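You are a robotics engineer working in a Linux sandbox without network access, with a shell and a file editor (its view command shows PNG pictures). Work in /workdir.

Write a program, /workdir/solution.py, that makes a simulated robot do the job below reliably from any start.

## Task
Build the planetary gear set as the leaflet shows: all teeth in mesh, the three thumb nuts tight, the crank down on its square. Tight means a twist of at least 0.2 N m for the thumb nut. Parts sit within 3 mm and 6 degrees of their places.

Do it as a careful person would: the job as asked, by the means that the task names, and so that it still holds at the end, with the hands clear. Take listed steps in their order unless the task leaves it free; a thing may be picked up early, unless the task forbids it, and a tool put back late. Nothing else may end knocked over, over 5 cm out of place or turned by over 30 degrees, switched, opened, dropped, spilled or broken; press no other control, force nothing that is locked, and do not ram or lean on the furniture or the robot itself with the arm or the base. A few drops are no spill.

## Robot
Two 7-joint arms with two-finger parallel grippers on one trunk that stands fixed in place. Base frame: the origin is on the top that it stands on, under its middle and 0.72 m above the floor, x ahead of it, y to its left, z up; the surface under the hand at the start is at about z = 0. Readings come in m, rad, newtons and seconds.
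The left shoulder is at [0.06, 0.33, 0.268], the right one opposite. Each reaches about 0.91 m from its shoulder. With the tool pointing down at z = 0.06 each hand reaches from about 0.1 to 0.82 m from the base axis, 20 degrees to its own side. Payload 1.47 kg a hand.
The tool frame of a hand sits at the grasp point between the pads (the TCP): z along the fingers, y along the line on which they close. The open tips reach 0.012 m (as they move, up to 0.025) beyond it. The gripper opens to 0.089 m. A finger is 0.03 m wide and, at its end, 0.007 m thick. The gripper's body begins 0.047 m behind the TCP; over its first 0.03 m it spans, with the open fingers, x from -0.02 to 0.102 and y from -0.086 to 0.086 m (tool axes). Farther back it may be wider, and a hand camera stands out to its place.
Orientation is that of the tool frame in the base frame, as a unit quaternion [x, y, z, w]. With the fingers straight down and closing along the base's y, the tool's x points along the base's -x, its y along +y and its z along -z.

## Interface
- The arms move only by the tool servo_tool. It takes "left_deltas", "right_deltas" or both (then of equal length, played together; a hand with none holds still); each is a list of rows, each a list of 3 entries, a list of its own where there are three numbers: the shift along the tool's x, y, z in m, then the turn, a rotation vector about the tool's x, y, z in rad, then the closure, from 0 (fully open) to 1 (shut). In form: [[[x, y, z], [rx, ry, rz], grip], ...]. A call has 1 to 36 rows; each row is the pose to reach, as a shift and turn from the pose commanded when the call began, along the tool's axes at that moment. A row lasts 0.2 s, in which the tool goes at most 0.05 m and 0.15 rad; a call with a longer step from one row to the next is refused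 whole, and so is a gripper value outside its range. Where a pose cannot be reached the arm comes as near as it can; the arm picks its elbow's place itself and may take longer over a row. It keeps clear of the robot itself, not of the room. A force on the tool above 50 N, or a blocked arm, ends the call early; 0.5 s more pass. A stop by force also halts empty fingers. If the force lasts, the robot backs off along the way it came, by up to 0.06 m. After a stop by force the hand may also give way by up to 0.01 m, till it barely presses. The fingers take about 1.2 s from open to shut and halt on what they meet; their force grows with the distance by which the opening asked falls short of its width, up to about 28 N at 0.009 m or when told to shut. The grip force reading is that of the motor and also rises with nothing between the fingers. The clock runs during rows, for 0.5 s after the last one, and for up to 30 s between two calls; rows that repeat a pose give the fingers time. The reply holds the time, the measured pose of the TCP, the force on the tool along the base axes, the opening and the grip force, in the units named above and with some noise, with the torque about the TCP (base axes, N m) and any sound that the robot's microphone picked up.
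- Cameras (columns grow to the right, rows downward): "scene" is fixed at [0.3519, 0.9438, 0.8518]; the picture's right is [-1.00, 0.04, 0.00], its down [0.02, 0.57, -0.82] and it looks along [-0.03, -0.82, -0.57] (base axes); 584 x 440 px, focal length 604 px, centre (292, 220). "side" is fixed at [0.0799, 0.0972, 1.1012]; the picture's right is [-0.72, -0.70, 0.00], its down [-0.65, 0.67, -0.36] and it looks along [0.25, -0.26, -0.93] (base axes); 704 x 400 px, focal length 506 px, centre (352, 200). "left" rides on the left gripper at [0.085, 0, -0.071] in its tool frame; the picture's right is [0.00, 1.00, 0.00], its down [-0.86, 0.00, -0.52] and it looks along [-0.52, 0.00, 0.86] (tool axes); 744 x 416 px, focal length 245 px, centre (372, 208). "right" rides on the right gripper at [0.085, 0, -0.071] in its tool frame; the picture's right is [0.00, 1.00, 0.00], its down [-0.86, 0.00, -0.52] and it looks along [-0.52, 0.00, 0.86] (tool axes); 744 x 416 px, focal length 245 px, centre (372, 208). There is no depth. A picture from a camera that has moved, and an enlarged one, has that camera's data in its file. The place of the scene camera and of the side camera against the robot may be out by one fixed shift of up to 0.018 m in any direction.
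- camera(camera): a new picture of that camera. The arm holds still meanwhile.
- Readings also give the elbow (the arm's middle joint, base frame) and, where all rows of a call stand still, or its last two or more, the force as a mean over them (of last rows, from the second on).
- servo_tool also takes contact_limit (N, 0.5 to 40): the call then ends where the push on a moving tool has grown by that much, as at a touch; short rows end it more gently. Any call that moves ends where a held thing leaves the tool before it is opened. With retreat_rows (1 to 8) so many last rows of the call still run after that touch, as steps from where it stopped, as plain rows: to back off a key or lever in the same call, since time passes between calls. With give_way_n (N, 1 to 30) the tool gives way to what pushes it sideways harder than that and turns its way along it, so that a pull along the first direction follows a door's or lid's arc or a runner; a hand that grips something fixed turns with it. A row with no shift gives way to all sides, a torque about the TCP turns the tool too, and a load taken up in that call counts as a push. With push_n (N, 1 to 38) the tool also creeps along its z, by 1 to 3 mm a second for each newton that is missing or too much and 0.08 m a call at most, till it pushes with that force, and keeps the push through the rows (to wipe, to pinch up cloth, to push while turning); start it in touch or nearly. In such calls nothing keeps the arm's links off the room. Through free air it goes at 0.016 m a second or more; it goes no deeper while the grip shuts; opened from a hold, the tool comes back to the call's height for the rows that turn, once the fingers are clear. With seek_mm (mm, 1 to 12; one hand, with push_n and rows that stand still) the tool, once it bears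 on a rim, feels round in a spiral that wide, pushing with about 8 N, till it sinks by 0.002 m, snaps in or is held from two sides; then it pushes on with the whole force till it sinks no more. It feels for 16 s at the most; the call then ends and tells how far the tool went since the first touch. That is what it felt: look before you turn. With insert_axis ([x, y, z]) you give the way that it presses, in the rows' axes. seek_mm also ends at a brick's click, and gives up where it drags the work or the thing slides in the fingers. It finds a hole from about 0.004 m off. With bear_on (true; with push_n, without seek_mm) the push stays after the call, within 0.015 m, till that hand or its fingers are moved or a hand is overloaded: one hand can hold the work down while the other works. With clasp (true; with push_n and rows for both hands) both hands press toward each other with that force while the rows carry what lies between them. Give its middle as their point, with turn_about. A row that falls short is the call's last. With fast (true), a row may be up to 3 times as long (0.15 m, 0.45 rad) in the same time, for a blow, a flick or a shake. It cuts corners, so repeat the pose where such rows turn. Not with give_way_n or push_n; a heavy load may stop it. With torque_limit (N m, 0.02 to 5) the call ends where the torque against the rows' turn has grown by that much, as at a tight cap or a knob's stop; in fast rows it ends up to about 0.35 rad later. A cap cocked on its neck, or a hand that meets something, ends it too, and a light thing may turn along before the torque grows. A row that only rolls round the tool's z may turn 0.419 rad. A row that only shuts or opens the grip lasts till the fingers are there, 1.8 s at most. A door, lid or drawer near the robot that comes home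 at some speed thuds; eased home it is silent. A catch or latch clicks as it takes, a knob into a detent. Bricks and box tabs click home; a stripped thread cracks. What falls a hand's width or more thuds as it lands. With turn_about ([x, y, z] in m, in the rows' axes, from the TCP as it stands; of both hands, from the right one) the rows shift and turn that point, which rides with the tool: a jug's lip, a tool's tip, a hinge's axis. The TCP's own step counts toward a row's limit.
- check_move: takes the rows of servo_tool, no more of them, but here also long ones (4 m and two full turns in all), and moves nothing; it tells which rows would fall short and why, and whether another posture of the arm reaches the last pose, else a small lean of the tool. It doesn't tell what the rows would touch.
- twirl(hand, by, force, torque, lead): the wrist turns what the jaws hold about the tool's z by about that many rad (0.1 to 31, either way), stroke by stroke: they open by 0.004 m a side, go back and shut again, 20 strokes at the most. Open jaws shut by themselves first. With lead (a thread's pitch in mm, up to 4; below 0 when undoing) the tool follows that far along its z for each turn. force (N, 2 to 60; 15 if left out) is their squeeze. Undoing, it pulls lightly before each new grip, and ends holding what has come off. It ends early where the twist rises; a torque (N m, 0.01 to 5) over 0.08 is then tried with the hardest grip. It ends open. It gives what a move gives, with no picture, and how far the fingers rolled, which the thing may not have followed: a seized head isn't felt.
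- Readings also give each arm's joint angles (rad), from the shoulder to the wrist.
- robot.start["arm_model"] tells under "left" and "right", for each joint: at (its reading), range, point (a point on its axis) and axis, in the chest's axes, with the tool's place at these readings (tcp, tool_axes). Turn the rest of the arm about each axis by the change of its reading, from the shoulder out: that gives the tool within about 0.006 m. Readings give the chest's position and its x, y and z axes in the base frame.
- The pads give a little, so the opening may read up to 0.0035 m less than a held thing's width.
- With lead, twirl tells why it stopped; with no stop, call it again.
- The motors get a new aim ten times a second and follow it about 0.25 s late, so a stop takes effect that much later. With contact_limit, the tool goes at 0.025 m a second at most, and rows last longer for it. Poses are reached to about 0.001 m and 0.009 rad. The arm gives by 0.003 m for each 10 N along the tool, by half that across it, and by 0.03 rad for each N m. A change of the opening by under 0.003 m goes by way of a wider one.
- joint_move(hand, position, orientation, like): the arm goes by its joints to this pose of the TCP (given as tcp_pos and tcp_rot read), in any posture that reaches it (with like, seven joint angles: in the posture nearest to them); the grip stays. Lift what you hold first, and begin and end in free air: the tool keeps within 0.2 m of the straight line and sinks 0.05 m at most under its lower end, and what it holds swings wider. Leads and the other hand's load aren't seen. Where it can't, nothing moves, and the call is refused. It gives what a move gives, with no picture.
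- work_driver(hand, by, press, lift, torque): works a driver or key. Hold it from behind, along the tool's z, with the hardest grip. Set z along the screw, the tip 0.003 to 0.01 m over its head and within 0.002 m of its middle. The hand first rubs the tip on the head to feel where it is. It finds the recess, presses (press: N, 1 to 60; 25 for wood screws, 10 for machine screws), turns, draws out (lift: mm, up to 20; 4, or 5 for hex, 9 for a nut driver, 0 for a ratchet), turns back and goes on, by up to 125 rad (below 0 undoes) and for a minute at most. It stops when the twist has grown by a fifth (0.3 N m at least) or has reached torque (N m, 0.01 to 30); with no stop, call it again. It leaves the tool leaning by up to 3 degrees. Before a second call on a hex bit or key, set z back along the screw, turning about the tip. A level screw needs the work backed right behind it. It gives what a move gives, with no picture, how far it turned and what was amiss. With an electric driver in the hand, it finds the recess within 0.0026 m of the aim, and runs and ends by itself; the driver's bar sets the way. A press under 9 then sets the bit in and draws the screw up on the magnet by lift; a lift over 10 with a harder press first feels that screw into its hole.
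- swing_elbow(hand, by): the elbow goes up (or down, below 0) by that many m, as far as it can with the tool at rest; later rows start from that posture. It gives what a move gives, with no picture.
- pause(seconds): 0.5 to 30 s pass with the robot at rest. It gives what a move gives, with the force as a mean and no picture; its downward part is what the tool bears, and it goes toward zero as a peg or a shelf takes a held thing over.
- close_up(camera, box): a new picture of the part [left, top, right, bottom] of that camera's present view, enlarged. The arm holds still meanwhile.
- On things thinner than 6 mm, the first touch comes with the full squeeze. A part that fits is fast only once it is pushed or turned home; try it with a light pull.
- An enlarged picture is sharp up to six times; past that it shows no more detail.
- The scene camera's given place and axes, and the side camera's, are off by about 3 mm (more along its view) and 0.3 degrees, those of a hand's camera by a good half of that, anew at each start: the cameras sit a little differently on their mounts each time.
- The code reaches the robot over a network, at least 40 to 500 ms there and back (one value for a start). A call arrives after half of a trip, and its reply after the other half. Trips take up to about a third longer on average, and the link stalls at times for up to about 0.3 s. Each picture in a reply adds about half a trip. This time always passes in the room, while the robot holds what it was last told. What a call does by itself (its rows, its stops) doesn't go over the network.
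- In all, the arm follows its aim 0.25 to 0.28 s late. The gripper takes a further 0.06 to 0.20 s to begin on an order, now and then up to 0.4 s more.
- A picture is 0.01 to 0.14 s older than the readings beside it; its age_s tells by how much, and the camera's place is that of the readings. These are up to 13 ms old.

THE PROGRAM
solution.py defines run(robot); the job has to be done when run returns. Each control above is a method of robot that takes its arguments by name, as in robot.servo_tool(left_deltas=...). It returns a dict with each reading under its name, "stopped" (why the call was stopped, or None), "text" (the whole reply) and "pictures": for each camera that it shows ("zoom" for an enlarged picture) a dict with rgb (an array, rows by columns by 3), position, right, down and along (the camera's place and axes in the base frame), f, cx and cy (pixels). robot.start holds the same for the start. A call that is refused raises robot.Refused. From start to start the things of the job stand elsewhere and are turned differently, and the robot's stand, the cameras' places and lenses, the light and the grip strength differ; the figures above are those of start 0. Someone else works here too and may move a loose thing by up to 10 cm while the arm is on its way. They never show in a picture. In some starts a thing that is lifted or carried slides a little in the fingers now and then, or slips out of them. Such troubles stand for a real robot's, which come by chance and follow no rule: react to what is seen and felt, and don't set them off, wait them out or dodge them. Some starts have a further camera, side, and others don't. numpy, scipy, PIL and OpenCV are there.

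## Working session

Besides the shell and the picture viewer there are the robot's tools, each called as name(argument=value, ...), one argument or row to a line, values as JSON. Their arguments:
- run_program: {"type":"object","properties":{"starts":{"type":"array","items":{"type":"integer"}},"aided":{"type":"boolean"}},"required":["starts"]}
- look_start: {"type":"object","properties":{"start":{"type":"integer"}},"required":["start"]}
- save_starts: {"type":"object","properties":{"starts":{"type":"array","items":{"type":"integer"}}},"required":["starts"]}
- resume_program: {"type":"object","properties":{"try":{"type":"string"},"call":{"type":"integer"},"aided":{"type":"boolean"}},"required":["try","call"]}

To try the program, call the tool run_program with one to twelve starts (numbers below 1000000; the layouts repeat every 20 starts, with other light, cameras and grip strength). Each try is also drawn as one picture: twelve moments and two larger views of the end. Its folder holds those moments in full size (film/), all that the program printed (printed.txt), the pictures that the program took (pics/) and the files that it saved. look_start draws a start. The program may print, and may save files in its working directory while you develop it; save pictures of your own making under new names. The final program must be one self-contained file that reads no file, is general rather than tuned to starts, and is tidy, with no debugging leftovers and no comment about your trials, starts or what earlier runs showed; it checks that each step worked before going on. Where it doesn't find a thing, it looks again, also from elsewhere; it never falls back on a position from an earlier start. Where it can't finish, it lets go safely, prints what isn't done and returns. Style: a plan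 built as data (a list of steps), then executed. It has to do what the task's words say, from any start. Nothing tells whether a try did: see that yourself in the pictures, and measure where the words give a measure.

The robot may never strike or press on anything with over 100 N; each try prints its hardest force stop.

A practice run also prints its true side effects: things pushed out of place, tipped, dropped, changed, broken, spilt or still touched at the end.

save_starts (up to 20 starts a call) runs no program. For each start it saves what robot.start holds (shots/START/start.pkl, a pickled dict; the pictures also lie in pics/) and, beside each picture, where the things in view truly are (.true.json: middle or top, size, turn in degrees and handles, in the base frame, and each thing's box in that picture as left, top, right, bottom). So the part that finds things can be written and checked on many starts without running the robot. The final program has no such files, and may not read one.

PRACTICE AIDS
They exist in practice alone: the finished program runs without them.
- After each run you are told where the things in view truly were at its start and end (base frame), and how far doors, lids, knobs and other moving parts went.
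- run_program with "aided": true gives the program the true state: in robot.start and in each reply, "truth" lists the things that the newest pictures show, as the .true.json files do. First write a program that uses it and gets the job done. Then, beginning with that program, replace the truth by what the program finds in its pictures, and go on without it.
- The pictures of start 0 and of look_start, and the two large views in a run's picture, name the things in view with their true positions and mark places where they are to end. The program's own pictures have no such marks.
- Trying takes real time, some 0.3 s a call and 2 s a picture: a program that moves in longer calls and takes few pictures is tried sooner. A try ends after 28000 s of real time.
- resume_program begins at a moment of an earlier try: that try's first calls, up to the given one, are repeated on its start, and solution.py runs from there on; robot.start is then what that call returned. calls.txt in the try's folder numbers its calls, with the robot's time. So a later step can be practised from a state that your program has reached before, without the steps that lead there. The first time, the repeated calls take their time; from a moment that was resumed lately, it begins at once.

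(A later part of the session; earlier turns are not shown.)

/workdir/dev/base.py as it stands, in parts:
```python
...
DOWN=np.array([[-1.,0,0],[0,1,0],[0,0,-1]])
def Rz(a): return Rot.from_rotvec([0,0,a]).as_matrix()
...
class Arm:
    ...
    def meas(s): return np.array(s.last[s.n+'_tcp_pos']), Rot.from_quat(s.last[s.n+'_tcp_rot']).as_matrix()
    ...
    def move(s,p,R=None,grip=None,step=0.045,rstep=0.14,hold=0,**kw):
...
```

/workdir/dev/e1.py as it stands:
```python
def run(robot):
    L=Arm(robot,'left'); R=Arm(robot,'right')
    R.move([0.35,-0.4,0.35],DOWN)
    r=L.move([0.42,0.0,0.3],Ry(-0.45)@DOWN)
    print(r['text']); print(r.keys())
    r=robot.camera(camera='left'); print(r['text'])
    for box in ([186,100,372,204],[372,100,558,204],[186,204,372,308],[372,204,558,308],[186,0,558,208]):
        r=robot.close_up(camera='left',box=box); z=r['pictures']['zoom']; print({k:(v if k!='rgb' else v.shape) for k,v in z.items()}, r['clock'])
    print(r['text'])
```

run_program(
  starts=[8],
  aided=true,
)

```text
start 8: the program crashed; ended at 5 s after 4 calls; force stops 0; side effects: none; picture: runs/002_start8/film.png
truly, at the start (base frame, m): flanged bush middle [0.181, 0.263, 0.018], turned 148.0 degrees; flanged bush middle [0.301, 0.241, 0.018], turned 67.0 degrees; flanged bush middle [0.237, 0.287, 0.018], turned -9.0 degrees; flanged bush middle [0.307, 0.351, 0.018], turned 13.0 degrees; sun gear middle [0.215, 0.089, 0.033], turned 55.0 degrees; planet gear middle [0.362, -0.235, 0.016], turned -113.0 degrees; planet gear middle [0.384, -0.142, 0.016], turned -83.0 degrees; planet gear middle [0.285, -0.13, 0.016], turned -74.0 degrees; ring gear middle [0.458, 0.266, 0.012], turned -86.0 degrees; gear bridge middle [0.509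, -0.216, 0.008], turned -82.0 degrees; crank middle [0.422, -0.39, 0.025], turned -158.0 degrees; thumb nut middle [0.204, -0.065, 0.011], turned -150.0 degrees; thumb nut middle [0.14, 0.191, 0.011], turned 167.0 degrees; thumb nut middle [0.257, -0.022, 0.011], turned 94.0 degrees; gear set leaflet middle [0.665, 0.01, 0.133], turned -90.0 degrees; scrap tray middle [0.391, 0.485, 0.018], turned -90.0 degrees
truly, at the end (base frame, m): flanged bush middle [0.181, 0.263, 0.018], turned 148.0 degrees; flanged bush middle [0.301, 0.241, 0.018], turned 67.0 degrees; flanged bush middle [0.237, 0.287, 0.018], turned -9.0 degrees; flanged bush middle [0.307, 0.351, 0.018], turned 13.0 degrees; sun gear middle [0.215, 0.089, 0.033], turned 55.0 degrees; planet gear middle [0.362, -0.235, 0.016], turned -113.0 degrees; planet gear middle [0.384, -0.142, 0.016], turned -83.0 degrees; planet gear middle [0.285, -0.13, 0.016], turned -74.0 degrees; ring gear middle [0.458, 0.266, 0.012], turned -86.0 degrees; gear bridge middle [0.509, -0.216, 0.008], turned -82.0 degrees; crank middle [0.422, -0.39, 0.025], turned -158.0 degrees; thumb nut middle [0.204, -0.065, 0.011], turned -150.0 degrees; thumb nut middle [0.14, 0.191, 0.011], turned 167.0 degrees; thumb nut middle [0.257, -0.022, 0.011], turned 94.0 degrees; gear set leaflet middle [0.665, 0.01, 0.133], turned -90.0 degrees; lower arm middle [0.311, -0.659, 0.067], turned -90.0 degrees
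right to [ 0.35 -0.4   0.35] err [ 0.3 -0.1 -0.6] [0. 0. 0.] F [-0.3, -1.9, 0.3] open 0.0885 stop None t 3.0 pics [] q [0.621, -0.764, -0.548, 2.215, -0.37, 1.609, -2.95]
left to [0.42 0.   0.3 ] err [-0.7  1.   1.4] [-0.0861  0.1289 -0.1373] F [-0.1, -0.5, -0.3] open 0.089 stop None t 4.9 pics [] q [1.145, -0.199, -0.253, 2.145, -0.489, 0.949, -2.014]
clock: 4.9
left_tcp_pos: [0.4193, 0.001, 0.3014]
left_tcp_rot: [0.001, 0.975, -0.001, 0.222]
left_force: [-0.1, -0.5, -0.3]
left_wrist_torque: [0.03, -0.01, -0.05]
left_opening: 0.089
left_grip_force: 0.1
left_joint angles: [1.145, -0.199, -0.253, 2.145, -0.489, 0.949, -2.014]
left_elbow: [0.0673, 0.3437, 0.5628]
right_tcp_pos: [0.3503, -0.4, 0.3495]
right_tcp_rot: [0.0, 1.0, 0.0, 0.0]
right_force: [-0.5, 0.0, -0.4]
right_wrist_torque: [-0.02, -0.02, 0.05]
right_opening: 0.0885
right_grip_force: 0.1
right_joint angles: [0.621, -0.764, -0.546, 2.215, -0.37, 1.609, -2.95]
right_elbow: [-0.0622, -0.4483, 0.5085]
left joints allow a turn about the tool's z of: [1.047, -5.061]
chest position: [0.0002, -0.0, 0.268]
chest axes: [[1.0, 0.0, 0.0], [0.0, 1.0, 0.0], [0.0, 0.0, 1.0]]
dict_keys(['stopped', 'text', 'clock', 'left_tcp_pos', 'left_tcp_rot', 'left_force', 'left_wrist_torque', 'left_opening', 'left_grip_force', 'left_joint angles', 'left_elbow', 'right_tcp_pos', 'right_tcp_rot', 'right_force', 'right_wrist_torque', 'right_opening', 'right_grip_force', 'right_joint angles', 'right_elbow', "left joints allow a turn about the tool's z of", 'chest position', 'chest axes', 'truth', 'pictures'])
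taken
Traceback (most recent call last):
  File "solution.py", line 35, in run
    r=robot.close_up(camera='left',box=box); z=r['pictures']['zoom']; print({k:(v if k!='rgb' else v.shape) for k,v in z.items()}, r['clock'])
                                                                                                                                   ~^^^^^^^^^
KeyError: 'clock'
```

```bash
cd /workdir; sed -i "s/, r\['clock'\])/)/" dev/e1.py; cat dev/base.py dev/e1.py > solution.py; ls -R runs/002_start8; cat runs/002_start8/calls.txt | cut -c1-300
```

```text
runs/002_start8:
calls.txt
film
film.png
pics
printed.txt
solution.py

runs/002_start8/film:
00_0s.png
01_0s.png
02_0s.png
03_5s.png
04_5s.png
05_5s.png
06_5s.png
07_5s.png
08_5s.png
09_5s.png
10_5s.png
11_5s.png

runs/002_start8/pics:
000_left.json
000_left.png
000_right.json
000_right.png
000_scene.json
000_scene.png
000_side.json
000_side.png
003_left.json
003_left.png
005_zoom.json
005_zoom.png
1 3.0 s servo_tool
2 4.9 s servo_tool
3 5.1 s camera
4 5.3 s close_up
```

View /workdir/runs/002_start8/film.png

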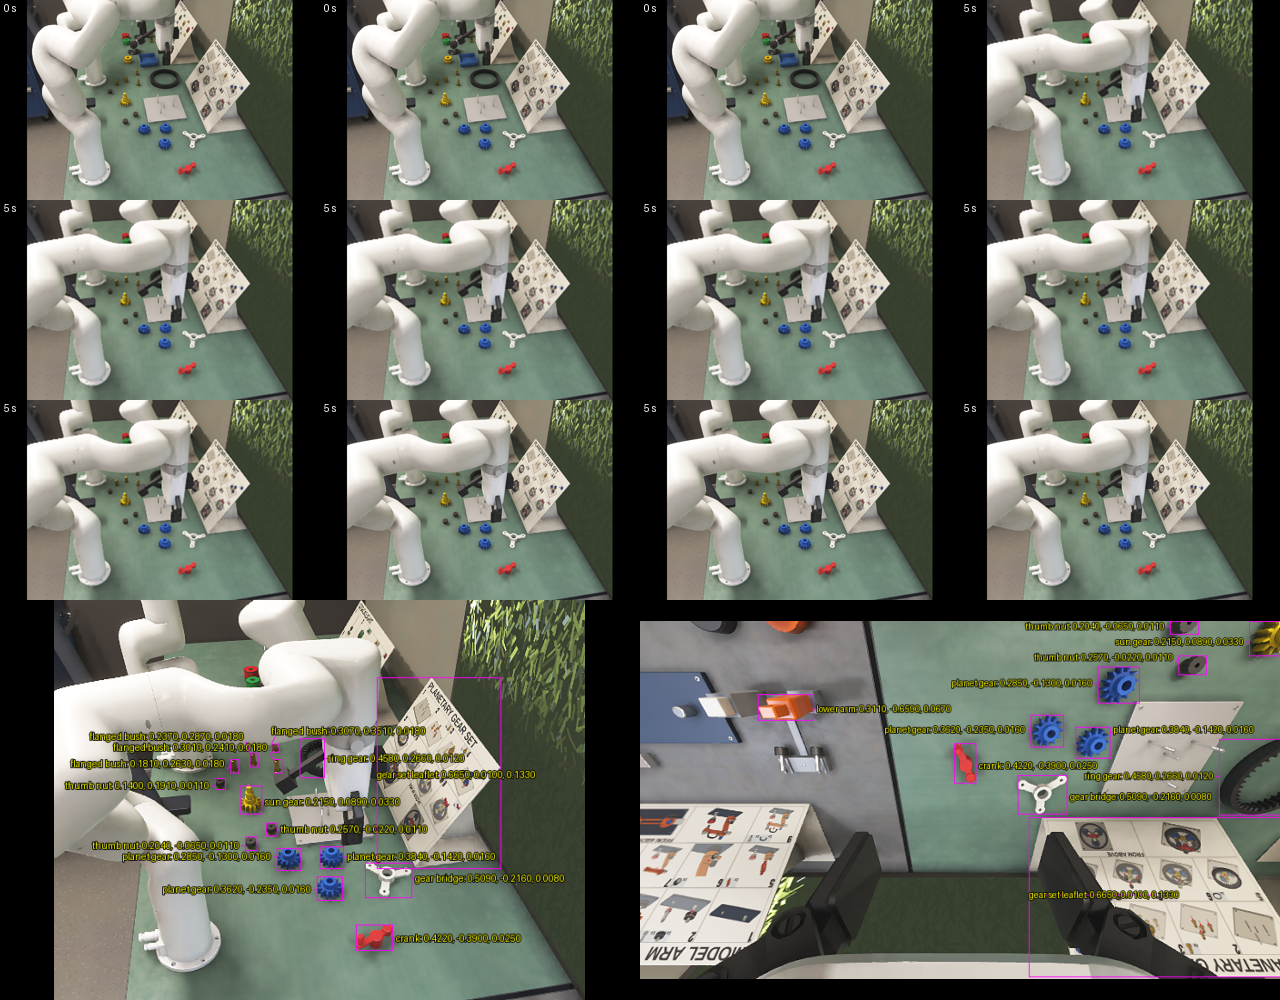

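run_program(
  starts=[8],
)

```text
start 8: the program ran to its end; ended at 6 s after 8 calls; force stops 0; side effects: none; picture: runs/003_start8/film.png
truly, at the start (base frame, m): flanged bush middle [0.181, 0.263, 0.018], turned 148.0 degrees; flanged bush middle [0.301, 0.241, 0.018], turned 67.0 degrees; flanged bush middle [0.237, 0.287, 0.018], turned -9.0 degrees; flanged bush middle [0.307, 0.351, 0.018], turned 13.0 degrees; sun gear middle [0.215, 0.089, 0.033], turned 55.0 degrees; planet gear middle [0.362, -0.235, 0.016], turned -113.0 degrees; planet gear middle [0.384, -0.142, 0.016], turned -83.0 degrees; planet gear middle [0.285, -0.13, 0.016], turned -74.0 degrees; ring gear middle [0.458, 0.266, 0.012], turned -86.0 degrees; gear bridge middle [0.509, -0.216, 0.008], turned -82.0 degrees; crank middle [0.422, -0.39, 0.025], turned -158.0 degrees; thumb nut middle [0.204, -0.065, 0.011], turned -150.0 degrees; thumb nut middle [0.14, 0.191, 0.011], turned 167.0 degrees; thumb nut middle [0.257, -0.022, 0.011], turned 94.0 degrees; gear set leaflet middle [0.665, 0.01, 0.133], turned -90.0 degrees; scrap tray middle [0.391, 0.485, 0.018], turned -90.0 degrees
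truly, at the end (base frame, m): flanged bush middle [0.181, 0.263, 0.018], turned 148.0 degrees; flanged bush middle [0.301, 0.241, 0.018], turned 67.0 degrees; flanged bush middle [0.237, 0.287, 0.018], turned -9.0 degrees; flanged bush middle [0.307, 0.351, 0.018], turned 13.0 degrees; sun gear middle [0.215, 0.089, 0.033], turned 55.0 degrees; planet gear middle [0.362, -0.235, 0.016], turned -113.0 degrees; planet gear middle [0.384, -0.142, 0.016], turned -83.0 degrees; planet gear middle [0.285, -0.13, 0.016], turned -74.0 degrees; ring gear middle [0.458, 0.266, 0.012], turned -86.0 degrees; gear bridge middle [0.509, -0.216, 0.008], turned -82.0 degrees; crank middle [0.422, -0.39, 0.025], turned -158.0 degrees; thumb nut middle [0.204, -0.065, 0.011], turned -150.0 degrees; thumb nut middle [0.14, 0.191, 0.011], turned 167.0 degrees; thumb nut middle [0.257, -0.022, 0.011], turned 94.0 degrees; gear set leaflet middle [0.665, 0.01, 0.133], turned -90.0 degrees; lower arm middle [0.311, -0.659, 0.067], turned -90.0 degrees
192, 0.0008, 0.3011]
left_tcp_rot: [0.001, 0.975, 0.001, 0.222]
left_force: [-0.1, -0.6, -0.5]
left_wrist_torque: [0.03, -0.02, -0.04]
left_opening: 0.089
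left_grip_force: 0.1
left_joint angles: [1.145, -0.195, -0.253, 2.142, -0.489, 0.953, -2.012]
left_elbow: [0.0673, 0.3427, 0.5628]
right_tcp_pos: [0.3506, -0.3999, 0.3494]
right_tcp_rot: [0.0, 1.0, 0.0, 0.0]
right_force: [-0.5, -0.1, -0.5]
right_wrist_torque: [-0.01, -0.02, 0.05]
right_opening: 0.0885
right_grip_force: 0.1
right_joint angles: [0.625, -0.766, -0.55, 2.215, -0.37, 1.609, -2.948]
right_elbow: [-0.0624, -0.4515, 0.5062]
left joints allow a turn about the tool's z of: [1.047, -5.061]
chest position: [0.0002, -0.0, 0.268]
chest axes: [[1.0, 0.0, 0.0], [0.0, 1.0, 0.0], [0.0, 0.0, 1.0]]
dict_keys(['stopped', 'text', 'clock', 'left_tcp_pos', 'left_tcp_rot', 'left_force', 'left_wrist_torque', 'left_opening', 'left_grip_force', 'left_joint angles', 'left_elbow', 'right_tcp_pos', 'right_tcp_rot', 'right_force', 'right_wrist_torque', 'right_opening', 'right_grip_force', 'right_joint angles', 'right_elbow', "left joints allow a turn about the tool's z of", 'chest position', 'chest axes', 'pictures'])
taken
{'position': array([0.3125, 0.0017, 0.3267]), 'right': array([ 0.0032,  1.    , -0.0009]), 'down': array([ 0.5461, -0.001 ,  0.8377]), 'along': array([ 0.8377, -0.0031, -0.5461]), 'f': 980.7, 'cx': 744.0, 'cy': 432.0, 'age_s': 0.032, 'rgb': (416, 744, 3)}
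{'position': array([0.3125, 0.0019, 0.3267]), 'right': array([ 0.0033,  1.    , -0.0011]), 'down': array([ 0.5461, -0.0009,  0.8378]), 'along': array([ 0.8378, -0.0033, -0.5461]), 'f': 980.7, 'cx': 0.0, 'cy': 432.0, 'age_s': 0.048, 'rgb': (416, 744, 3)}
{'position': array([0.3125, 0.0019, 0.3267]), 'right': array([ 0.0033,  1.    , -0.0011]), 'down': array([ 0.5461, -0.0009,  0.8377]), 'along': array([ 0.8377, -0.0033, -0.5461]), 'f': 980.7, 'cx': 744.0, 'cy': 16.0, 'age_s': 0.044, 'rgb': (416, 744, 3)}
{'position': array([0.3125, 0.0019, 0.3267]), 'right': array([ 0.0032,  1.    , -0.001 ]), 'down': array([ 0.5462, -0.0009,  0.8377]), 'along': array([ 0.8377, -0.0032, -0.5462]), 'f': 980.7, 'cx': 0.0, 'cy': 16.0, 'age_s': 0.036, 'rgb': (416, 744, 3)}
{'position': array([0.3125, 0.0019, 0.3267]), 'right': array([ 0.0032,  1.    , -0.001 ]), 'down': array([ 0.5462, -0.001 ,  0.8377]), 'along': array([ 0.8377, -0.0032, -0.5462]), 'f': 490.3, 'cx': 372.0, 'cy': 416.0, 'age_s': 0.042, 'rgb': (416, 744, 3)}
2.00 times; it has an f, cx and cy of its own
```

```bash
cd /workdir; d=$(ls -d runs/* | tail -1); ls $d/pics; python3 - <<E
from PIL import Image
import glob
for i,f in enumerate(sorted(glob.glob('$d/pics/*zoom.png'))):
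    a=Image.open(f).rotate(180); print(a.size); a.save(f'pics/z{i}.png')
Image.open('$d/pics/003_left.png').rotate(180).save('pics/a.png')
E
```

```text
000_left.json
000_left.png
000_right.json
000_right.png
000_scene.json
000_scene.png
000_side.json
000_side.png
003_left.json
003_left.png
005_zoom.json
005_zoom.png
006_zoom.json
006_zoom.png
007_zoom.json
007_zoom.png
008_zoom.json
008_zoom.png
009_zoom.json
009_zoom.png
(744, 416)
(744, 416)
(744, 416)
(744, 416)
(744, 416)
```

View /workdir/pics/a.png

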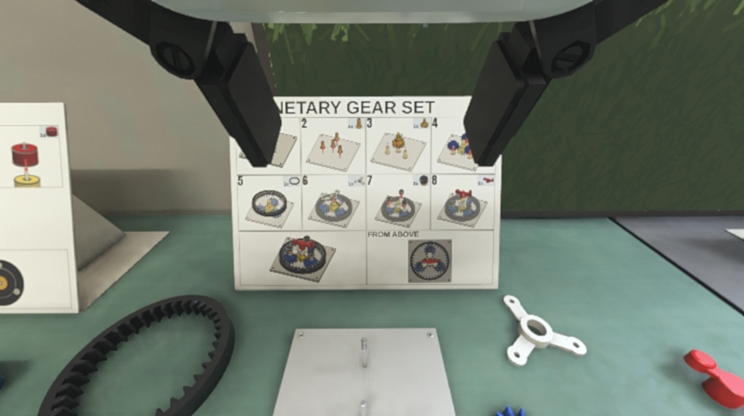

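```bash
cd /workdir; python3 - <<E
from PIL import Image
im=Image.new('RGB',(1488,832))
for i,(x,y) in enumerate([(744,416),(0,416),(744,0),(0,0)]):
    im.paste(Image.open(f'pics/z{i}.png'),(x,y))
im.crop((170,0,1280,780)).resize((1665,1170),Image.LANCZOS).save('pics/a.png')
E
```

```text
(no output)
```

View /workdir/pics/a.png

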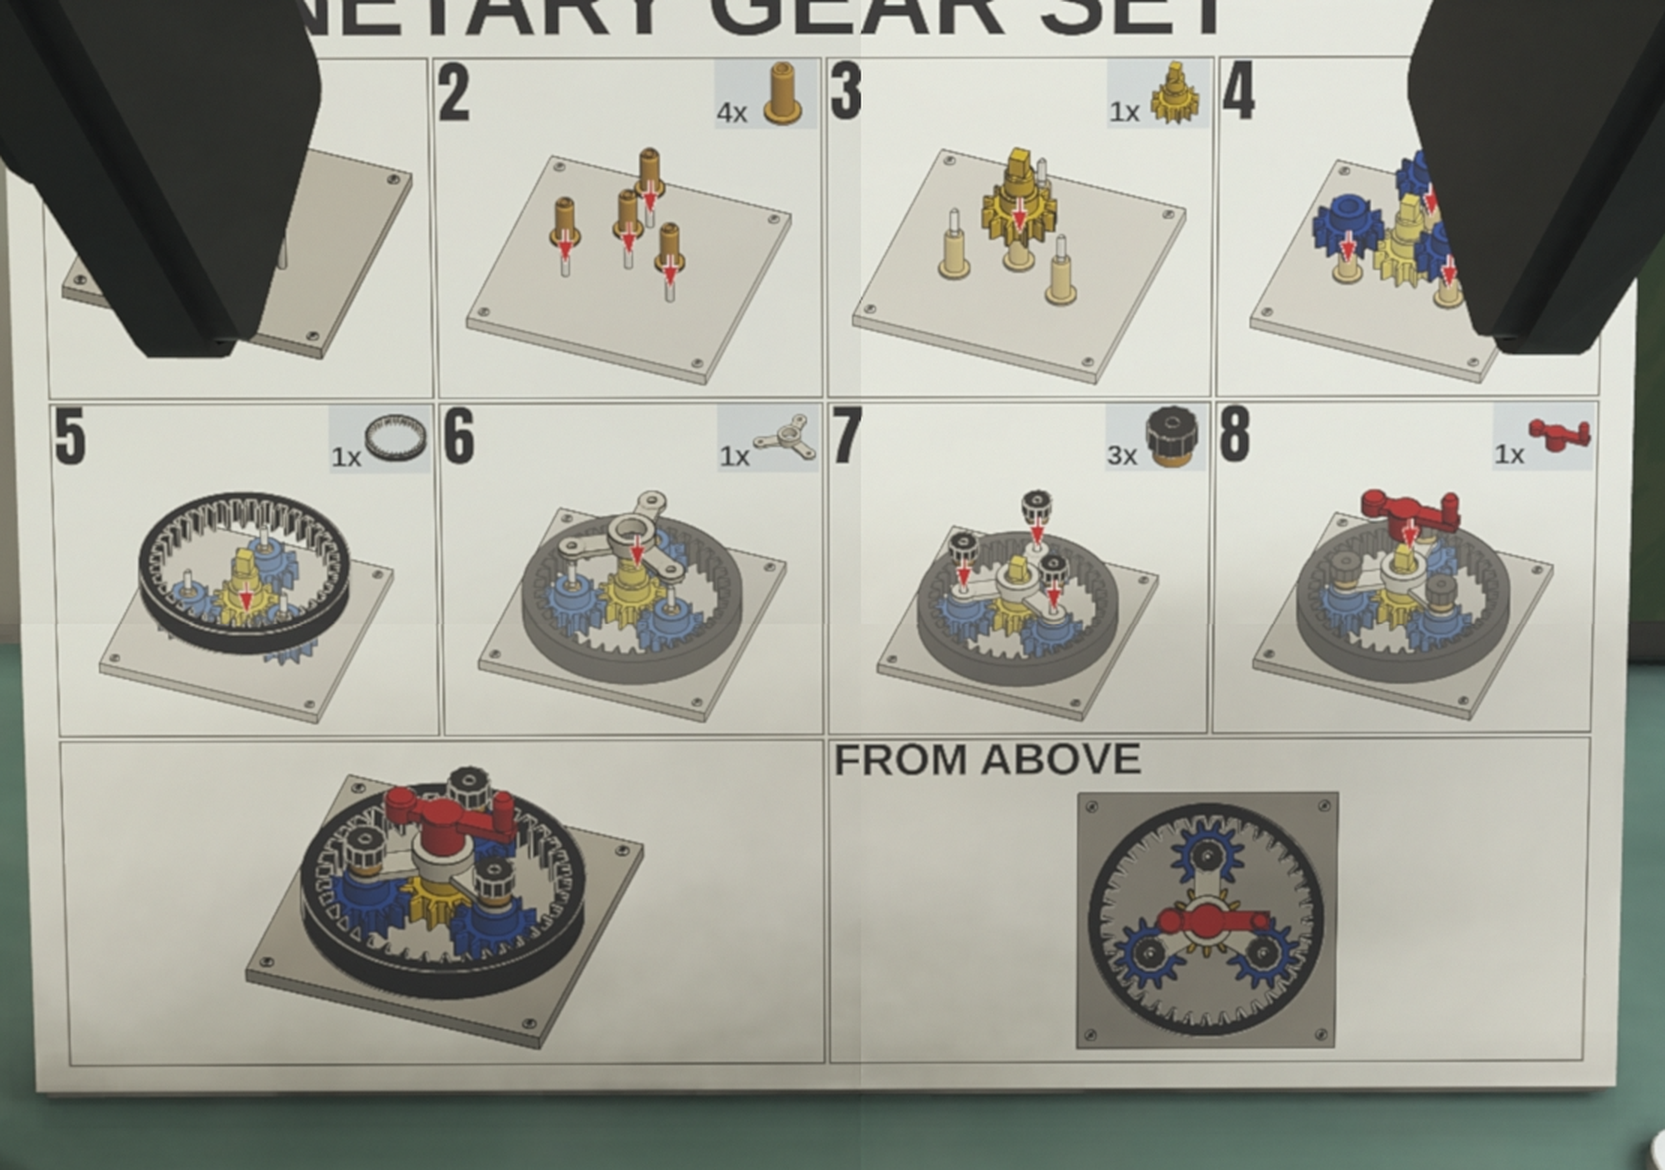

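```bash
cd /workdir; cat >> dev/base.py <<'E'
CAM=np.array([0.0855,0,-0.070]); CAX=np.array([[0,1,0],[-0.8554,0,-0.518],[-0.518,0,0.8554]])
def shot(robot,arm,pt,rad,tag):
    p,R=arm.meas(); c=p+R@CAM; A=CAX@R.T; d=A@(np.array(pt)-c); u=372+245.2*d[0]/d[2]; v=208+245.2*d[1]/d[2]
    h=max(416/12,245.2*rad/d[2]*np.linalg.norm(d)/d[2]); w=h*744/416
    u=np.clip(u,w,744-w); v=np.clip(v,h,416-h)
    r=robot.close_up(camera=arm.n,box=[float(u-w),float(v-h),float(u+w),float(v+h)])
    z=r['pictures']['zoom']; z['tcp']=p; z['R']=R
    pickle.dump(z,open(tag+'.pkl','wb')); return z
E
cat > dev/e2.py <<'E'
def run(robot):
    L=Arm(robot,'left'); R=Arm(robot,'right')
    T={}
    for t in robot.start['truth']: T.setdefault(t['name'],[]).append(t)
    print({k:len(v) for k,v in T.items()})
    R.move([0.35,-0.4,0.3],DOWN)
    def views(A,name,c,rad,yaws=(0,)):
        c=np.array(c)
        for j,yaw in enumerate(yaws):
            Q=Rz(yaw)@DOWN; f=Rz(yaw)@np.array([1.,0,0])
            h=max(0.085,rad*1.6)
            A.move(np.r_[c[:2]+0.0855*f[:2],h+0.04],Q); A.move(np.r_[c[:2]+0.0855*f[:2],h],Q,hold=2); shot(robot,A,c,rad,f'{name}_top{j}')
            A.move(np.r_[c[:2]-0.05*f[:2],0.085],Q,hold=2); shot(robot,A,c,rad,f'{name}_obl{j}')
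            A.move(A.p+[0,0,0.08])
    views(L,'ring',[0.458,0.266,0.012],0.095)
    views(L,'bush',[0.307,0.351,0.018],0.028)
    views(L,'sun',[0.215,0.089,0.033],0.045)
    views(L,'nut',[0.257,-0.022,0.011],0.025)
    views(L,'plate',[0.43,0.02,0.03],0.10,(0,-0.8))
    L.move([0.35,0.3,0.3],DOWN)
    views(R,'planet',[0.362,-0.235,0.016],0.035)
    views(R,'crank',[0.422,-0.39,0.025],0.05,(0,1.2))
    views(R,'bridge',[0.509,-0.216,0.008],0.06,(-0.8,))
E
cat dev/base.py dev/e2.py > solution.py
```

```text
(no output)
```

run_program(
  starts=[8],
  aided=true,
)

```text
start 8: the program ran to its end; ended at 74 s after 62 calls; force stops 1, the hardest at 50 N; side effects: none; picture: runs/004_start8/film.png
truly, at the start (base frame, m): flanged bush middle [0.181, 0.263, 0.018], turned 148.0 degrees; flanged bush middle [0.301, 0.241, 0.018], turned 67.0 degrees; flanged bush middle [0.237, 0.287, 0.018], turned -9.0 degrees; flanged bush middle [0.307, 0.351, 0.018], turned 13.0 degrees; sun gear middle [0.215, 0.089, 0.033], turned 55.0 degrees; planet gear middle [0.362, -0.235, 0.016], turned -113.0 degrees; planet gear middle [0.384, -0.142, 0.016], turned -83.0 degrees; planet gear middle [0.285, -0.13, 0.016], turned -74.0 degrees; ring gear middle [0.458, 0.266, 0.012], turned -86.0 degrees; gear bridge middle [0.509, -0.216, 0.008], turned -82.0 degrees; crank middle [0.422, -0.39, 0.025], turned -158.0 degrees; thumb nut middle [0.204, -0.065, 0.011], turned -150.0 degrees; thumb nut middle [0.14, 0.191, 0.011], turned 167.0 degrees; thumb nut middle [0.257, -0.022, 0.011], turned 94.0 degrees; gear set leaflet middle [0.665, 0.01, 0.133], turned -90.0 degrees; scrap tray middle [0.391, 0.485, 0.018], turned -90.0 degrees
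truly, at the end (base frame, m): flanged bush middle [0.181, 0.263, 0.018], turned 148.0 degrees; flanged bush middle [0.301, 0.241, 0.018], turned 67.0 degrees; flanged bush middle [0.237, 0.287, 0.018], turned -9.0 degrees; flanged bush middle [0.307, 0.351, 0.018], turned 13.0 degrees; sun gear middle [0.215, 0.089, 0.033], turned 55.0 degrees; planet gear middle [0.362, -0.235, 0.016], turned -113.0 degrees; planet gear middle [0.384, -0.142, 0.016], turned -83.0 degrees; planet gear middle [0.285, -0.13, 0.016], turned -74.0 degrees; ring gear middle [0.458, 0.266, 0.012], turned -86.0 degrees; gear bridge middle [0.509, -0.216, 0.008], turned -82.0 degrees; crank middle [0.422, -0.39, 0.025], turned -158.0 degrees; thumb nut middle [0.204, -0.065, 0.011], turned -150.0 degrees; thumb nut middle [0.14, 0.191, 0.011], turned 167.0 degrees; thumb nut middle [0.257, -0.022, 0.011], turned 94.0 degrees; gear set leaflet middle [0.671, 0.011, 0.133], turned -88.0 degrees; scrap tray middle [0.391, 0.485, 0.018], turned -90.0 degrees
, -2.032, -1.079, 2.393, -1.559, 2.236, -3.065]
right to [ 0.4039 -0.4366  0.085 ] err [ 23.5179 104.102   40.    ] [ -0.6388   0.1198 -15.6759] F [-0.6, -0.6, 0.9] open 0.0885 stop None t 64.2 pics [] q [1.838, -2.016, -1.084, 2.412, -1.538, 2.229, -3.061]
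right to [ 0.4039 -0.4366  0.165 ] err [ 24.1179 104.202   40.7   ] [ -0.6688  -0.0399 -15.6759] F [-0.2, 0.1, 0.5] open 0.0885 stop None t 65.5 pics [] q [1.845, -1.695, -0.977, 2.285, -1.258, 2.107, -3.035]
right to [ 0.5686 -0.2773  0.136 ] err [59.5316 54.1339 39.3   ] [ -0.4685   0.0732 -15.9139] F [-2.2, -0.7, 2.4] open 0.0892 stop None t 69.2 pics [] q [2.419, -1.408, -1.326, 1.552, -1.41, 1.822, -1.196]
right to [ 0.5686 -0.2773  0.096 ] err [61.1316 52.4339 67.9   ] [  1.4011  -2.5889 -15.4978] F [-1.7, -3.3, 0.9] open 0.0892 stop stopped in row 3 (right hand): the force on the tool passed its limit at 50 N (the readings are from after the stop); the commanded pose is now the measured one t 70.4 pics [] q [2.361, -1.436, -1.335, 1.634, -1.443, 1.749, -1.187]
clock: 70.4
left_tcp_pos: [0.3512, 0.2999, 0.2985]
left_tcp_rot: [0.002, 1.0, -0.001, -0.003]
left_force: [0.5, -0.9, -0.6]
left_mean force: [-0.42, -0.1, -0.46]
left_wrist_torque: [0.01, 0.01, 0.01]
left_opening: 0.089
left_grip_force: 0.1
left_joint angles: [-1.955, 0.951, 2.44, 2.36, -0.55, 1.599, -2.433]
left_elbow: [0.0098, 0.5411, 0.4706]
right_tcp_pos: [0.6297, -0.2249, 0.1639]
right_tcp_rot: [0.51, 0.86, 0.02, 0.016]
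right_force: [-1.7, -3.3, 0.9]
right_mean force: [-16.39, -5.69, 32.54]
right_wrist_torque: [0.0, -0.12, -0.02]
right_opening: 0.0892
right_grip_force: 0.1
right_joint angles: [2.361, -1.436, -1.335, 1.634, -1.443, 1.749, -1.187]
right_elbow: [0.3021, -0.4975, 0.321]
right joints allow a turn about the tool's z of: [4.712, -1.745]
chest position: [0.0002, -0.0, 0.268]
chest axes: [[1.0, 0.0, 0.0], [0.0, 1.0, 0.0], [0.0, 0.0, 1.0]]
stops so far: 1, the hardest at 50 N
stopped in row 3 (right hand): the force on the tool passed its limit at 50 N (the readings are from after the stop); the commanded pose is now the measured one
right to [ 0.4742 -0.1801  0.085 ] err [-1.0647  1.0322 -0.1   ] [-0.333   0.3897  0.0414] F [0.7, 0.1, 0.4] open 0.0885 stop None t 72.8 pics [] q [2.164, -1.564, -1.401, 2.208, -1.459, 1.71, -1.103]
right to [ 0.4742 -0.1801  0.165 ] err [-1.1647  3.0322  1.    ] [-0.2721  0.2395  0.0414] F [0.1, 0.5, -0.1] open 0.0885 stop None t 74.2 pics [] q [2.206, -1.475, -1.229, 2.126, -1.3, 1.812, -1.103]
```

```bash
cd /workdir; grep -v '^[a-z]*_' runs/004_start8/printed.txt | cut -c1-260 | head -60; ls runs/004_start8
```

```text
{'flanged bush': 4, 'sun gear': 1, 'planet gear': 3, 'ring gear': 1, 'gear bridge': 1, 'crank': 1, 'thumb nut': 3, 'gear set leaflet': 1, 'scrap tray': 1}
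right to [ 0.35 -0.4   0.3 ] err [-0.4 -0.7 -0.5] [ 0.1146  0.     -0.1146] F [-0.3, -1.8, 0.3] open 0.0885 stop None t 2.5 pics [] q [0.583, -0.789, -0.578, 2.368, -0.398, 1.48, -2.951]
left to [0.5435 0.266  0.192 ] err [-0.1  1.  -0.2] [0.1146 0.1146 0.    ] F [0.4, -0.1, 0.6] open 0.089 stop None t 4.9 pics [] q [0.637, 0.11, -0.524, 2.033, 0.063, 1.016, -3.06]
left to [0.5435 0.266  0.152 ] err [ 0.1  0.8 -0.3] [0. 0. 0.] F [0.2, 0.2, -1.3] open 0.089 stop None t 6.2 pics [] q [0.461, 0.157, -0.342, 2.091, 0.066, 0.904, -3.061]
left to [0.408 0.266 0.085] err [-2.7 -1.6  0.1] [0. 0. 0.] F [-0.8, 0.3, 0.2] open 0.089 stop None t 8.3 pics [] q [0.476, -0.138, -0.298, 2.653, -0.068, 0.621, -2.904]
left to [0.408 0.266 0.165] err [-2.3  0.1 -0.8] [-0.1146 -0.2292  0.    ] F [-0.2, -0.3, -0.8] open 0.089 stop None t 9.6 pics [] q [0.463, -0.33, -0.272, 2.559, -0.11, 0.902, -2.869]
left to [0.3925 0.351  0.125 ] err [-2.1  0.2 -2.1] [-0.2292  0.      0.    ] F [-0.5, 0.1, -1.4] open 0.089 stop None t 10.9 pics [] q [0.353, -0.333, -0.429, 2.677, -0.19, 0.778, -3.06]
left to [0.3925 0.351  0.085 ] err [-1.5  0.2 -2.6] [0. 0. 0.] F [-0.2, 0.9, 0.1] open 0.089 stop None t 12.1 pics [] q [0.457, -0.22, -0.546, 2.719, -0.195, 0.621, -3.061]
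left to [0.257 0.351 0.085] err [ 1.1 -2.2 -2.4] [0. 0. 0.] F [1.1, -0.2, -0.2] open 0.089 stop None t 14.3 pics [] q [0.3, -0.915, -0.585, 3.121, -0.576, 0.932, -2.855]
left to [0.257 0.351 0.165] err [ 1.  -0.5 -1.4] [ 0.     -0.3438  0.    ] F [0.9, 0.5, 0.4] open 0.089 stop None t 15.6 pics [] q [0.454, -1.168, -0.529, 2.953, -0.499, 1.328, -2.784]
left to [0.3005 0.089  0.125 ] err [ 0.   1.4 -0.7] [0. 0. 0.] F [-0.6, 0.3, -0.5] open 0.089 stop None t 18.3 pics [] q [1.033, -0.286, -0.255, 2.653, -0.101, 0.768, -2.279]
left to [0.3005 0.089  0.085 ] err [-0.4  1.  -1.5] [0. 0. 0.] F [0.4, 0.7, 0.8] open 0.089 stop None t 20.3 pics [] q [1.04, -0.175, -0.265, 2.695, -0.079, 0.616, -2.299]
left to [0.165 0.089 0.085] err [-1.2  0.2  0.3] [0. 0. 0.] F [0.5, 0.3, 0.0] open 0.089 stop None t 22.4 pics [] q [1.185, -0.475, -0.024, 2.946, -0.019, 0.668, -1.965]
left to [0.165 0.089 0.165] err [ 0.3 -0.3  1. ] [-0.2292 -0.1146  0.    ] F [0.6, -0.1, 0.9] open 0.089 stop None t 23.8 pics [] q [1.183, -0.689, -0.023, 2.815, -0.017, 1.011, -1.969]
left to [ 0.3425 -0.022   0.125 ] err [-0.2 -0.3  0.2] [0.2292 0.2292 0.    ] F [0.1, 0.7, -0.8] open 0.089 stop None t 25.4 pics [] q [1.082, 0.086, -0.188, 2.257, 0.024, 0.805, -2.265]
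left to [ 0.3425 -0.022   0.085 ] err [-1.  -1.2 -0.1] [0. 0. 0.] F [0.3, 0.7, -0.2] open 0.089 stop None t 26.7 pics [] q [1.072, 0.166, -0.173, 2.295, 0.045, 0.682, -2.278]
left to [ 0.207 -0.022  0.085] err [-0.6 -2.  -0.6] [0. 0. 0.] F [0.6, 0.1, -0.1] open 0.089 stop None t 28.9 pics [] q [1.201, -0.033, -0.023, 2.546, -0.002, 0.628, -1.962]
left to [ 0.207 -0.022  0.165] err [-0.7 -1.2  1.2] [-0.2292 -0.1146  0.    ] F [0.4, -0.3, -0.5] open 0.089 stop None t 30.2 pics [] q [1.255, -0.213, -0.075, 2.456, -0.021, 0.895, -1.948]
left to [0.5155 0.02   0.2   ] err [ 3.4  0.6 -0.3] [ 0.      0.1146 -0.1146] F [0.3, 0.0, -0.3] open 0.089 stop None t 32.4 pics [] q [0.923, 0.321, -0.379, 1.737, 0.131, 1.11, -2.639]
left to [0.5155 0.02   0.16  ] err [1.5 1.7 0.3] [0. 0. 0.] F [0.9, 0.6, 0.3] open 0.089 stop None t 33.7 pics [] q [0.911, 0.353, -0.36, 1.81, 0.145, 1.005, -2.648]
left to [0.38  0.02  0.085] err [ 1.2 -1.2 -0.4] [0. 0. 0.] F [0.5, -0.7, -0.9] open 0.089 stop None t 35.9 pics [] q [1.04, 0.157, -0.272, 2.313, 0.068, 0.677, -2.423]
left to [0.38  0.02  0.165] err [ 1.  -1.7 -1. ] [-0.1146 -0.1146  0.    ] F [-0.7, 0.3, -0.3] open 0.089 stop None t 37.2 pics [] q [1.033, 0.003, -0.262, 2.232, 0.002, 0.904, -2.372]
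left to [ 0.4896 -0.0413  0.2   ] err [-0.3684 -1.9661  0.9   ] [-0.0446 -0.1055 -0.1696] F [0.5, 0.3, 0.1] open 0.089 stop None t 39.2 pics [] q [0.19, 0.419, 0.632, 1.658, -0.267, 1.152, -3.054]
left to [ 0.4896 -0.0413  0.16  ] err [ 0.4316 -1.1661 -0.3   ] [0.     0.     0.0414] F [0.6, 0.0, -0.1] open 0.089 stop None t 40.5 pics [] q [0.197, 0.463, 0.613, 1.719, -0.298, 1.054, -3.032]
left to [0.3952 0.0559 0.085 ] err [-0.8647 -0.8678 -0.7   ] [-0.0446 -0.1056  0.0414] F [-0.1, 0.5, -1.1] open 0.089 stop None t 42.6 pics [] q [-0.278, 0.197, 0.963, 2.361, -0.258, 0.682, -3.063]
left to [0.3952 0.0559 0.165 ] err [0.0353 0.0322 0.7   ] [-0.1948 -0.1665  0.0414] F [0.1, -0.1, -0.7] open 0.089 stop None t 44.0 pics [] q [-1.012, 0.293, 1.752, 2.272, -0.358, 0.948, -2.981]
left to [0.35 0.3  0.3 ] err [ 1.4 -0.1 -1.9] [-0.3438  0.1146 -0.2292] F [0.3, -0.2, 0.5] open 0.089 stop None t 46.0 pics [] q [-1.96, 0.953, 2.44, 2.363, -0.55, 1.593, -2.433]
right to [ 0.4475 -0.235   0.125 ] err [ 0.4 -2.6  1.7] [-0.1146  0.2292 -0.1146] F [1.0, 0.0, 0.5] open 0.0885 stop None t 47.9 pics [] q [1.011, -0.113, -0.773, 2.447, -0.113, 0.784, -2.819]
right to [ 0.4475 -0.235   0.085 ] err [ 0.  -1.8  1.4] [0. 0. 0.] F [0.0, 0.5, -0.3] open 0.0885 stop None t 49.2 pics [] q [1.018, 0.012, -0.782, 2.489, 0.014, 0.644, -2.915]
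right to [ 0.312 -0.235  0.085] err [ 1.5 -1.2  1. ] [ 0.     -0.1146  0.    ] F [-0.2, -0.1, 0.1] open 0.0885 stop None t 51.3 pics [] q [0.848, -0.503, -0.576, 2.906, -0.415, 0.71, -2.489]
right to [ 0.312 -0.235  0.165] err [1.5 0.1 0.8] [ 0.1146 -0.2292 -0.1146] F [0.5, 0.3, 0.1] open 0.0885 stop None t 52.6 pics [] q [0.862, -0.731, -0.49, 2.782, -0.37, 1.054, -2.47]
right to [ 0.5075 -0.39    0.125 ] err [ 2.3 -0.3  0.2] [ 0.1146  0.     -0.1146] F [-0.1, 0.5, 0.4] open 0.0885 stop None t 54.9 pics [] q [1.758, -0.307, -1.852, 2.239, -0.394, 0.855, -2.983]
right to [ 0.5075 -0.39    0.085 ] err [ 1.1 -0.3  1.2] [0. 0. 0.] F [0.7, -0.3, 0.1] open 0.0885 stop None t 56.2 pics [] q [1.819, -0.464, -1.922, 2.258, -0.616, 0.813, -2.831]
right to [ 0.372 -0.39   0.085] err [-0.8  1.6  1.3] [ 0.     -0.1146  0.    ] F [-0.8, 0.6, 0.7] open 0.0885 stop None t 58.3 pics [] q [0.941, -0.606, -1.203, 2.716, -0.791, 0.843, -2.74]
right to [ 0.372 -0.39   0.165] err [-0.1  1.3 -0.4] [ 0.     -0.3438 -0.1146] F [-1.0, -0.8, -0.3] open 0.0885 stop None t 59.6 pics [] q [0.836, -0.773, -0.949, 2.62, -0.677, 1.136, -2.766]
right to [ 0.453  -0.3103  0.125 ] err [-17.4816 -16.4893   7.9   ] [ -0.1298   0.1897 -15.0098] F [0.3, -0.5, 0.3] open 0.0885 stop None t 62.2 pics [] q [1.892, -2.018, -1.049, 2.375, -1.538, 2.246, -3.06]
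right to [ 0.453  -0.3103  0.085 ] err [-18.6816 -15.8893  38.4   ] [ -0.1297   0.1896 -15.1638] F [0.1, -0.2, -0.1] open 0.0885 stop None t 63.1 pics [] q [1.873, -2.032, -1.079, 2.393, -1.559, 2.236, -3.065]
right to [ 0.4039 -0.4366  0.085 ] err [ 23.5179 104.102   40.    ] [ -0.6388   0.1198 -15.6759] F [-0.6, -0.6, 0.9] open 0.0885 stop None t 64.2 pics [] q [1.838, -2.016, -1.084, 2.412, -1.538, 2.229, -3.061]
right to [ 0.4039 -0.4366  0.165 ] err [ 24.1179 104.202   40.7   ] [ -0.6688  -0.0399 -15.6759] F [-0.2, 0.1, 0.5] open 0.0885 stop None t 65.5 pics [] q [1.845, -1.695, -0.977, 2.285, -1.258, 2.107, -3.035]
right to [ 0.5686 -0.2773  0.136 ] err [59.5316 54.1339 39.3   ] [ -0.4685   0.0732 -15.9139] F [-2.2, -0.7, 2.4] open 0.0892 stop None t 69.2 pics [] q [2.419, -1.408, -1.326, 1.552, -1.41, 1.822, -1.196]
right to [ 0.5686 -0.2773  0.096 ] err [61.1316 52.4339 67.9   ] [  1.4011  -2.5889 -15.4978] F [-1.7, -3.3, 0.9] open 0.0892 stop stopped in row 3 (right hand): the force on the tool passed its limit at 50 N (the readings are from after the stop); the command
clock: 70.4
right joints allow a turn about the tool's z of: [4.712, -1.745]
chest position: [0.0002, -0.0, 0.268]
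chest axes: [[1.0, 0.0, 0.0], [0.0, 1.0, 0.0], [0.0, 0.0, 1.0]]
stops so far: 1, the hardest at 50 N
stopped in row 3 (right hand): the force on the tool passed its limit at 50 N (the readings are from after the stop); the commanded pose is now the measured one
right to [ 0.4742 -0.1801  0.085 ] err [-1.0647  1.0322 -0.1   ] [-0.333   0.3897  0.0414] F [0.7, 0.1, 0.4] open 0.0885 stop None t 72.8 pics [] q [2.164, -1.564, -1.401, 2.208, -1.459, 1.71, -1.103]
right to [ 0.4742 -0.1801  0.165 ] err [-1.1647  3.0322  1.    ] [-0.2721  0.2395  0.0414] F [0.1, 0.5, -0.1] open 0.0885 stop None t 74.2 pics [] q [2.206, -1.475, -1.229, 2.126, -1.3, 1.812, -1.103]
bridge_obl0.pkl
bridge_top0.pkl
bush_obl0.pkl
bush_top0.pkl
calls.txt
crank_obl0.pkl
crank_obl1.pkl
crank_top0.pkl
crank_top1.pkl
film
film.png
nut_obl0.pkl
nut_top0.pkl
pics
planet_obl0.pkl
planet_top0.pkl
plate_obl0.pkl
plate_obl1.pkl
plate_top0.pkl
plate_top1.pkl
printed.txt
ring_obl0.pkl
ring_top0.pkl
solution.py
sun_obl0.pkl
sun_top0.pkl
```

```bash
cd /workdir; cat > dev/mont.py <<'E'
import pickle,sys,numpy as np,cv2
def mont(ims,cols,out):
    h=max(i.shape[0] for i in ims); w=max(i.shape[1] for i in ims)
    rows=(len(ims)+cols-1)//cols
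    M=np.zeros((rows*h,cols*w,3),np.uint8)
    for k,i in enumerate(ims): M[(k//cols)*h:(k//cols)*h+i.shape[0],(k%cols)*w:(k%cols)*w+i.shape[1]]=i
    cv2.imwrite(out,M[...,::-1])
E
python3 - <<'E'
import sys; sys.path.insert(0,'dev')
from mont import *
L=lambda n:pickle.load(open(f'runs/004_start8/{n}.pkl','rb'))['rgb'][::-1,::-1]
mont([L(n+s)[:,130:614] for s in('_top0','_obl0') for n in('bush','nut','sun')]+[L(n)[:,130:614] for n in('planet_top0','planet_obl0','crank_top0')],3,'pics/a.png')
mont([L(n) for n in('plate_top0','plate_obl0','ring_top0','ring_obl0','crank_obl0','bridge_obl0')],2,'pics/b.png')
E
```

```text
(no output)
```

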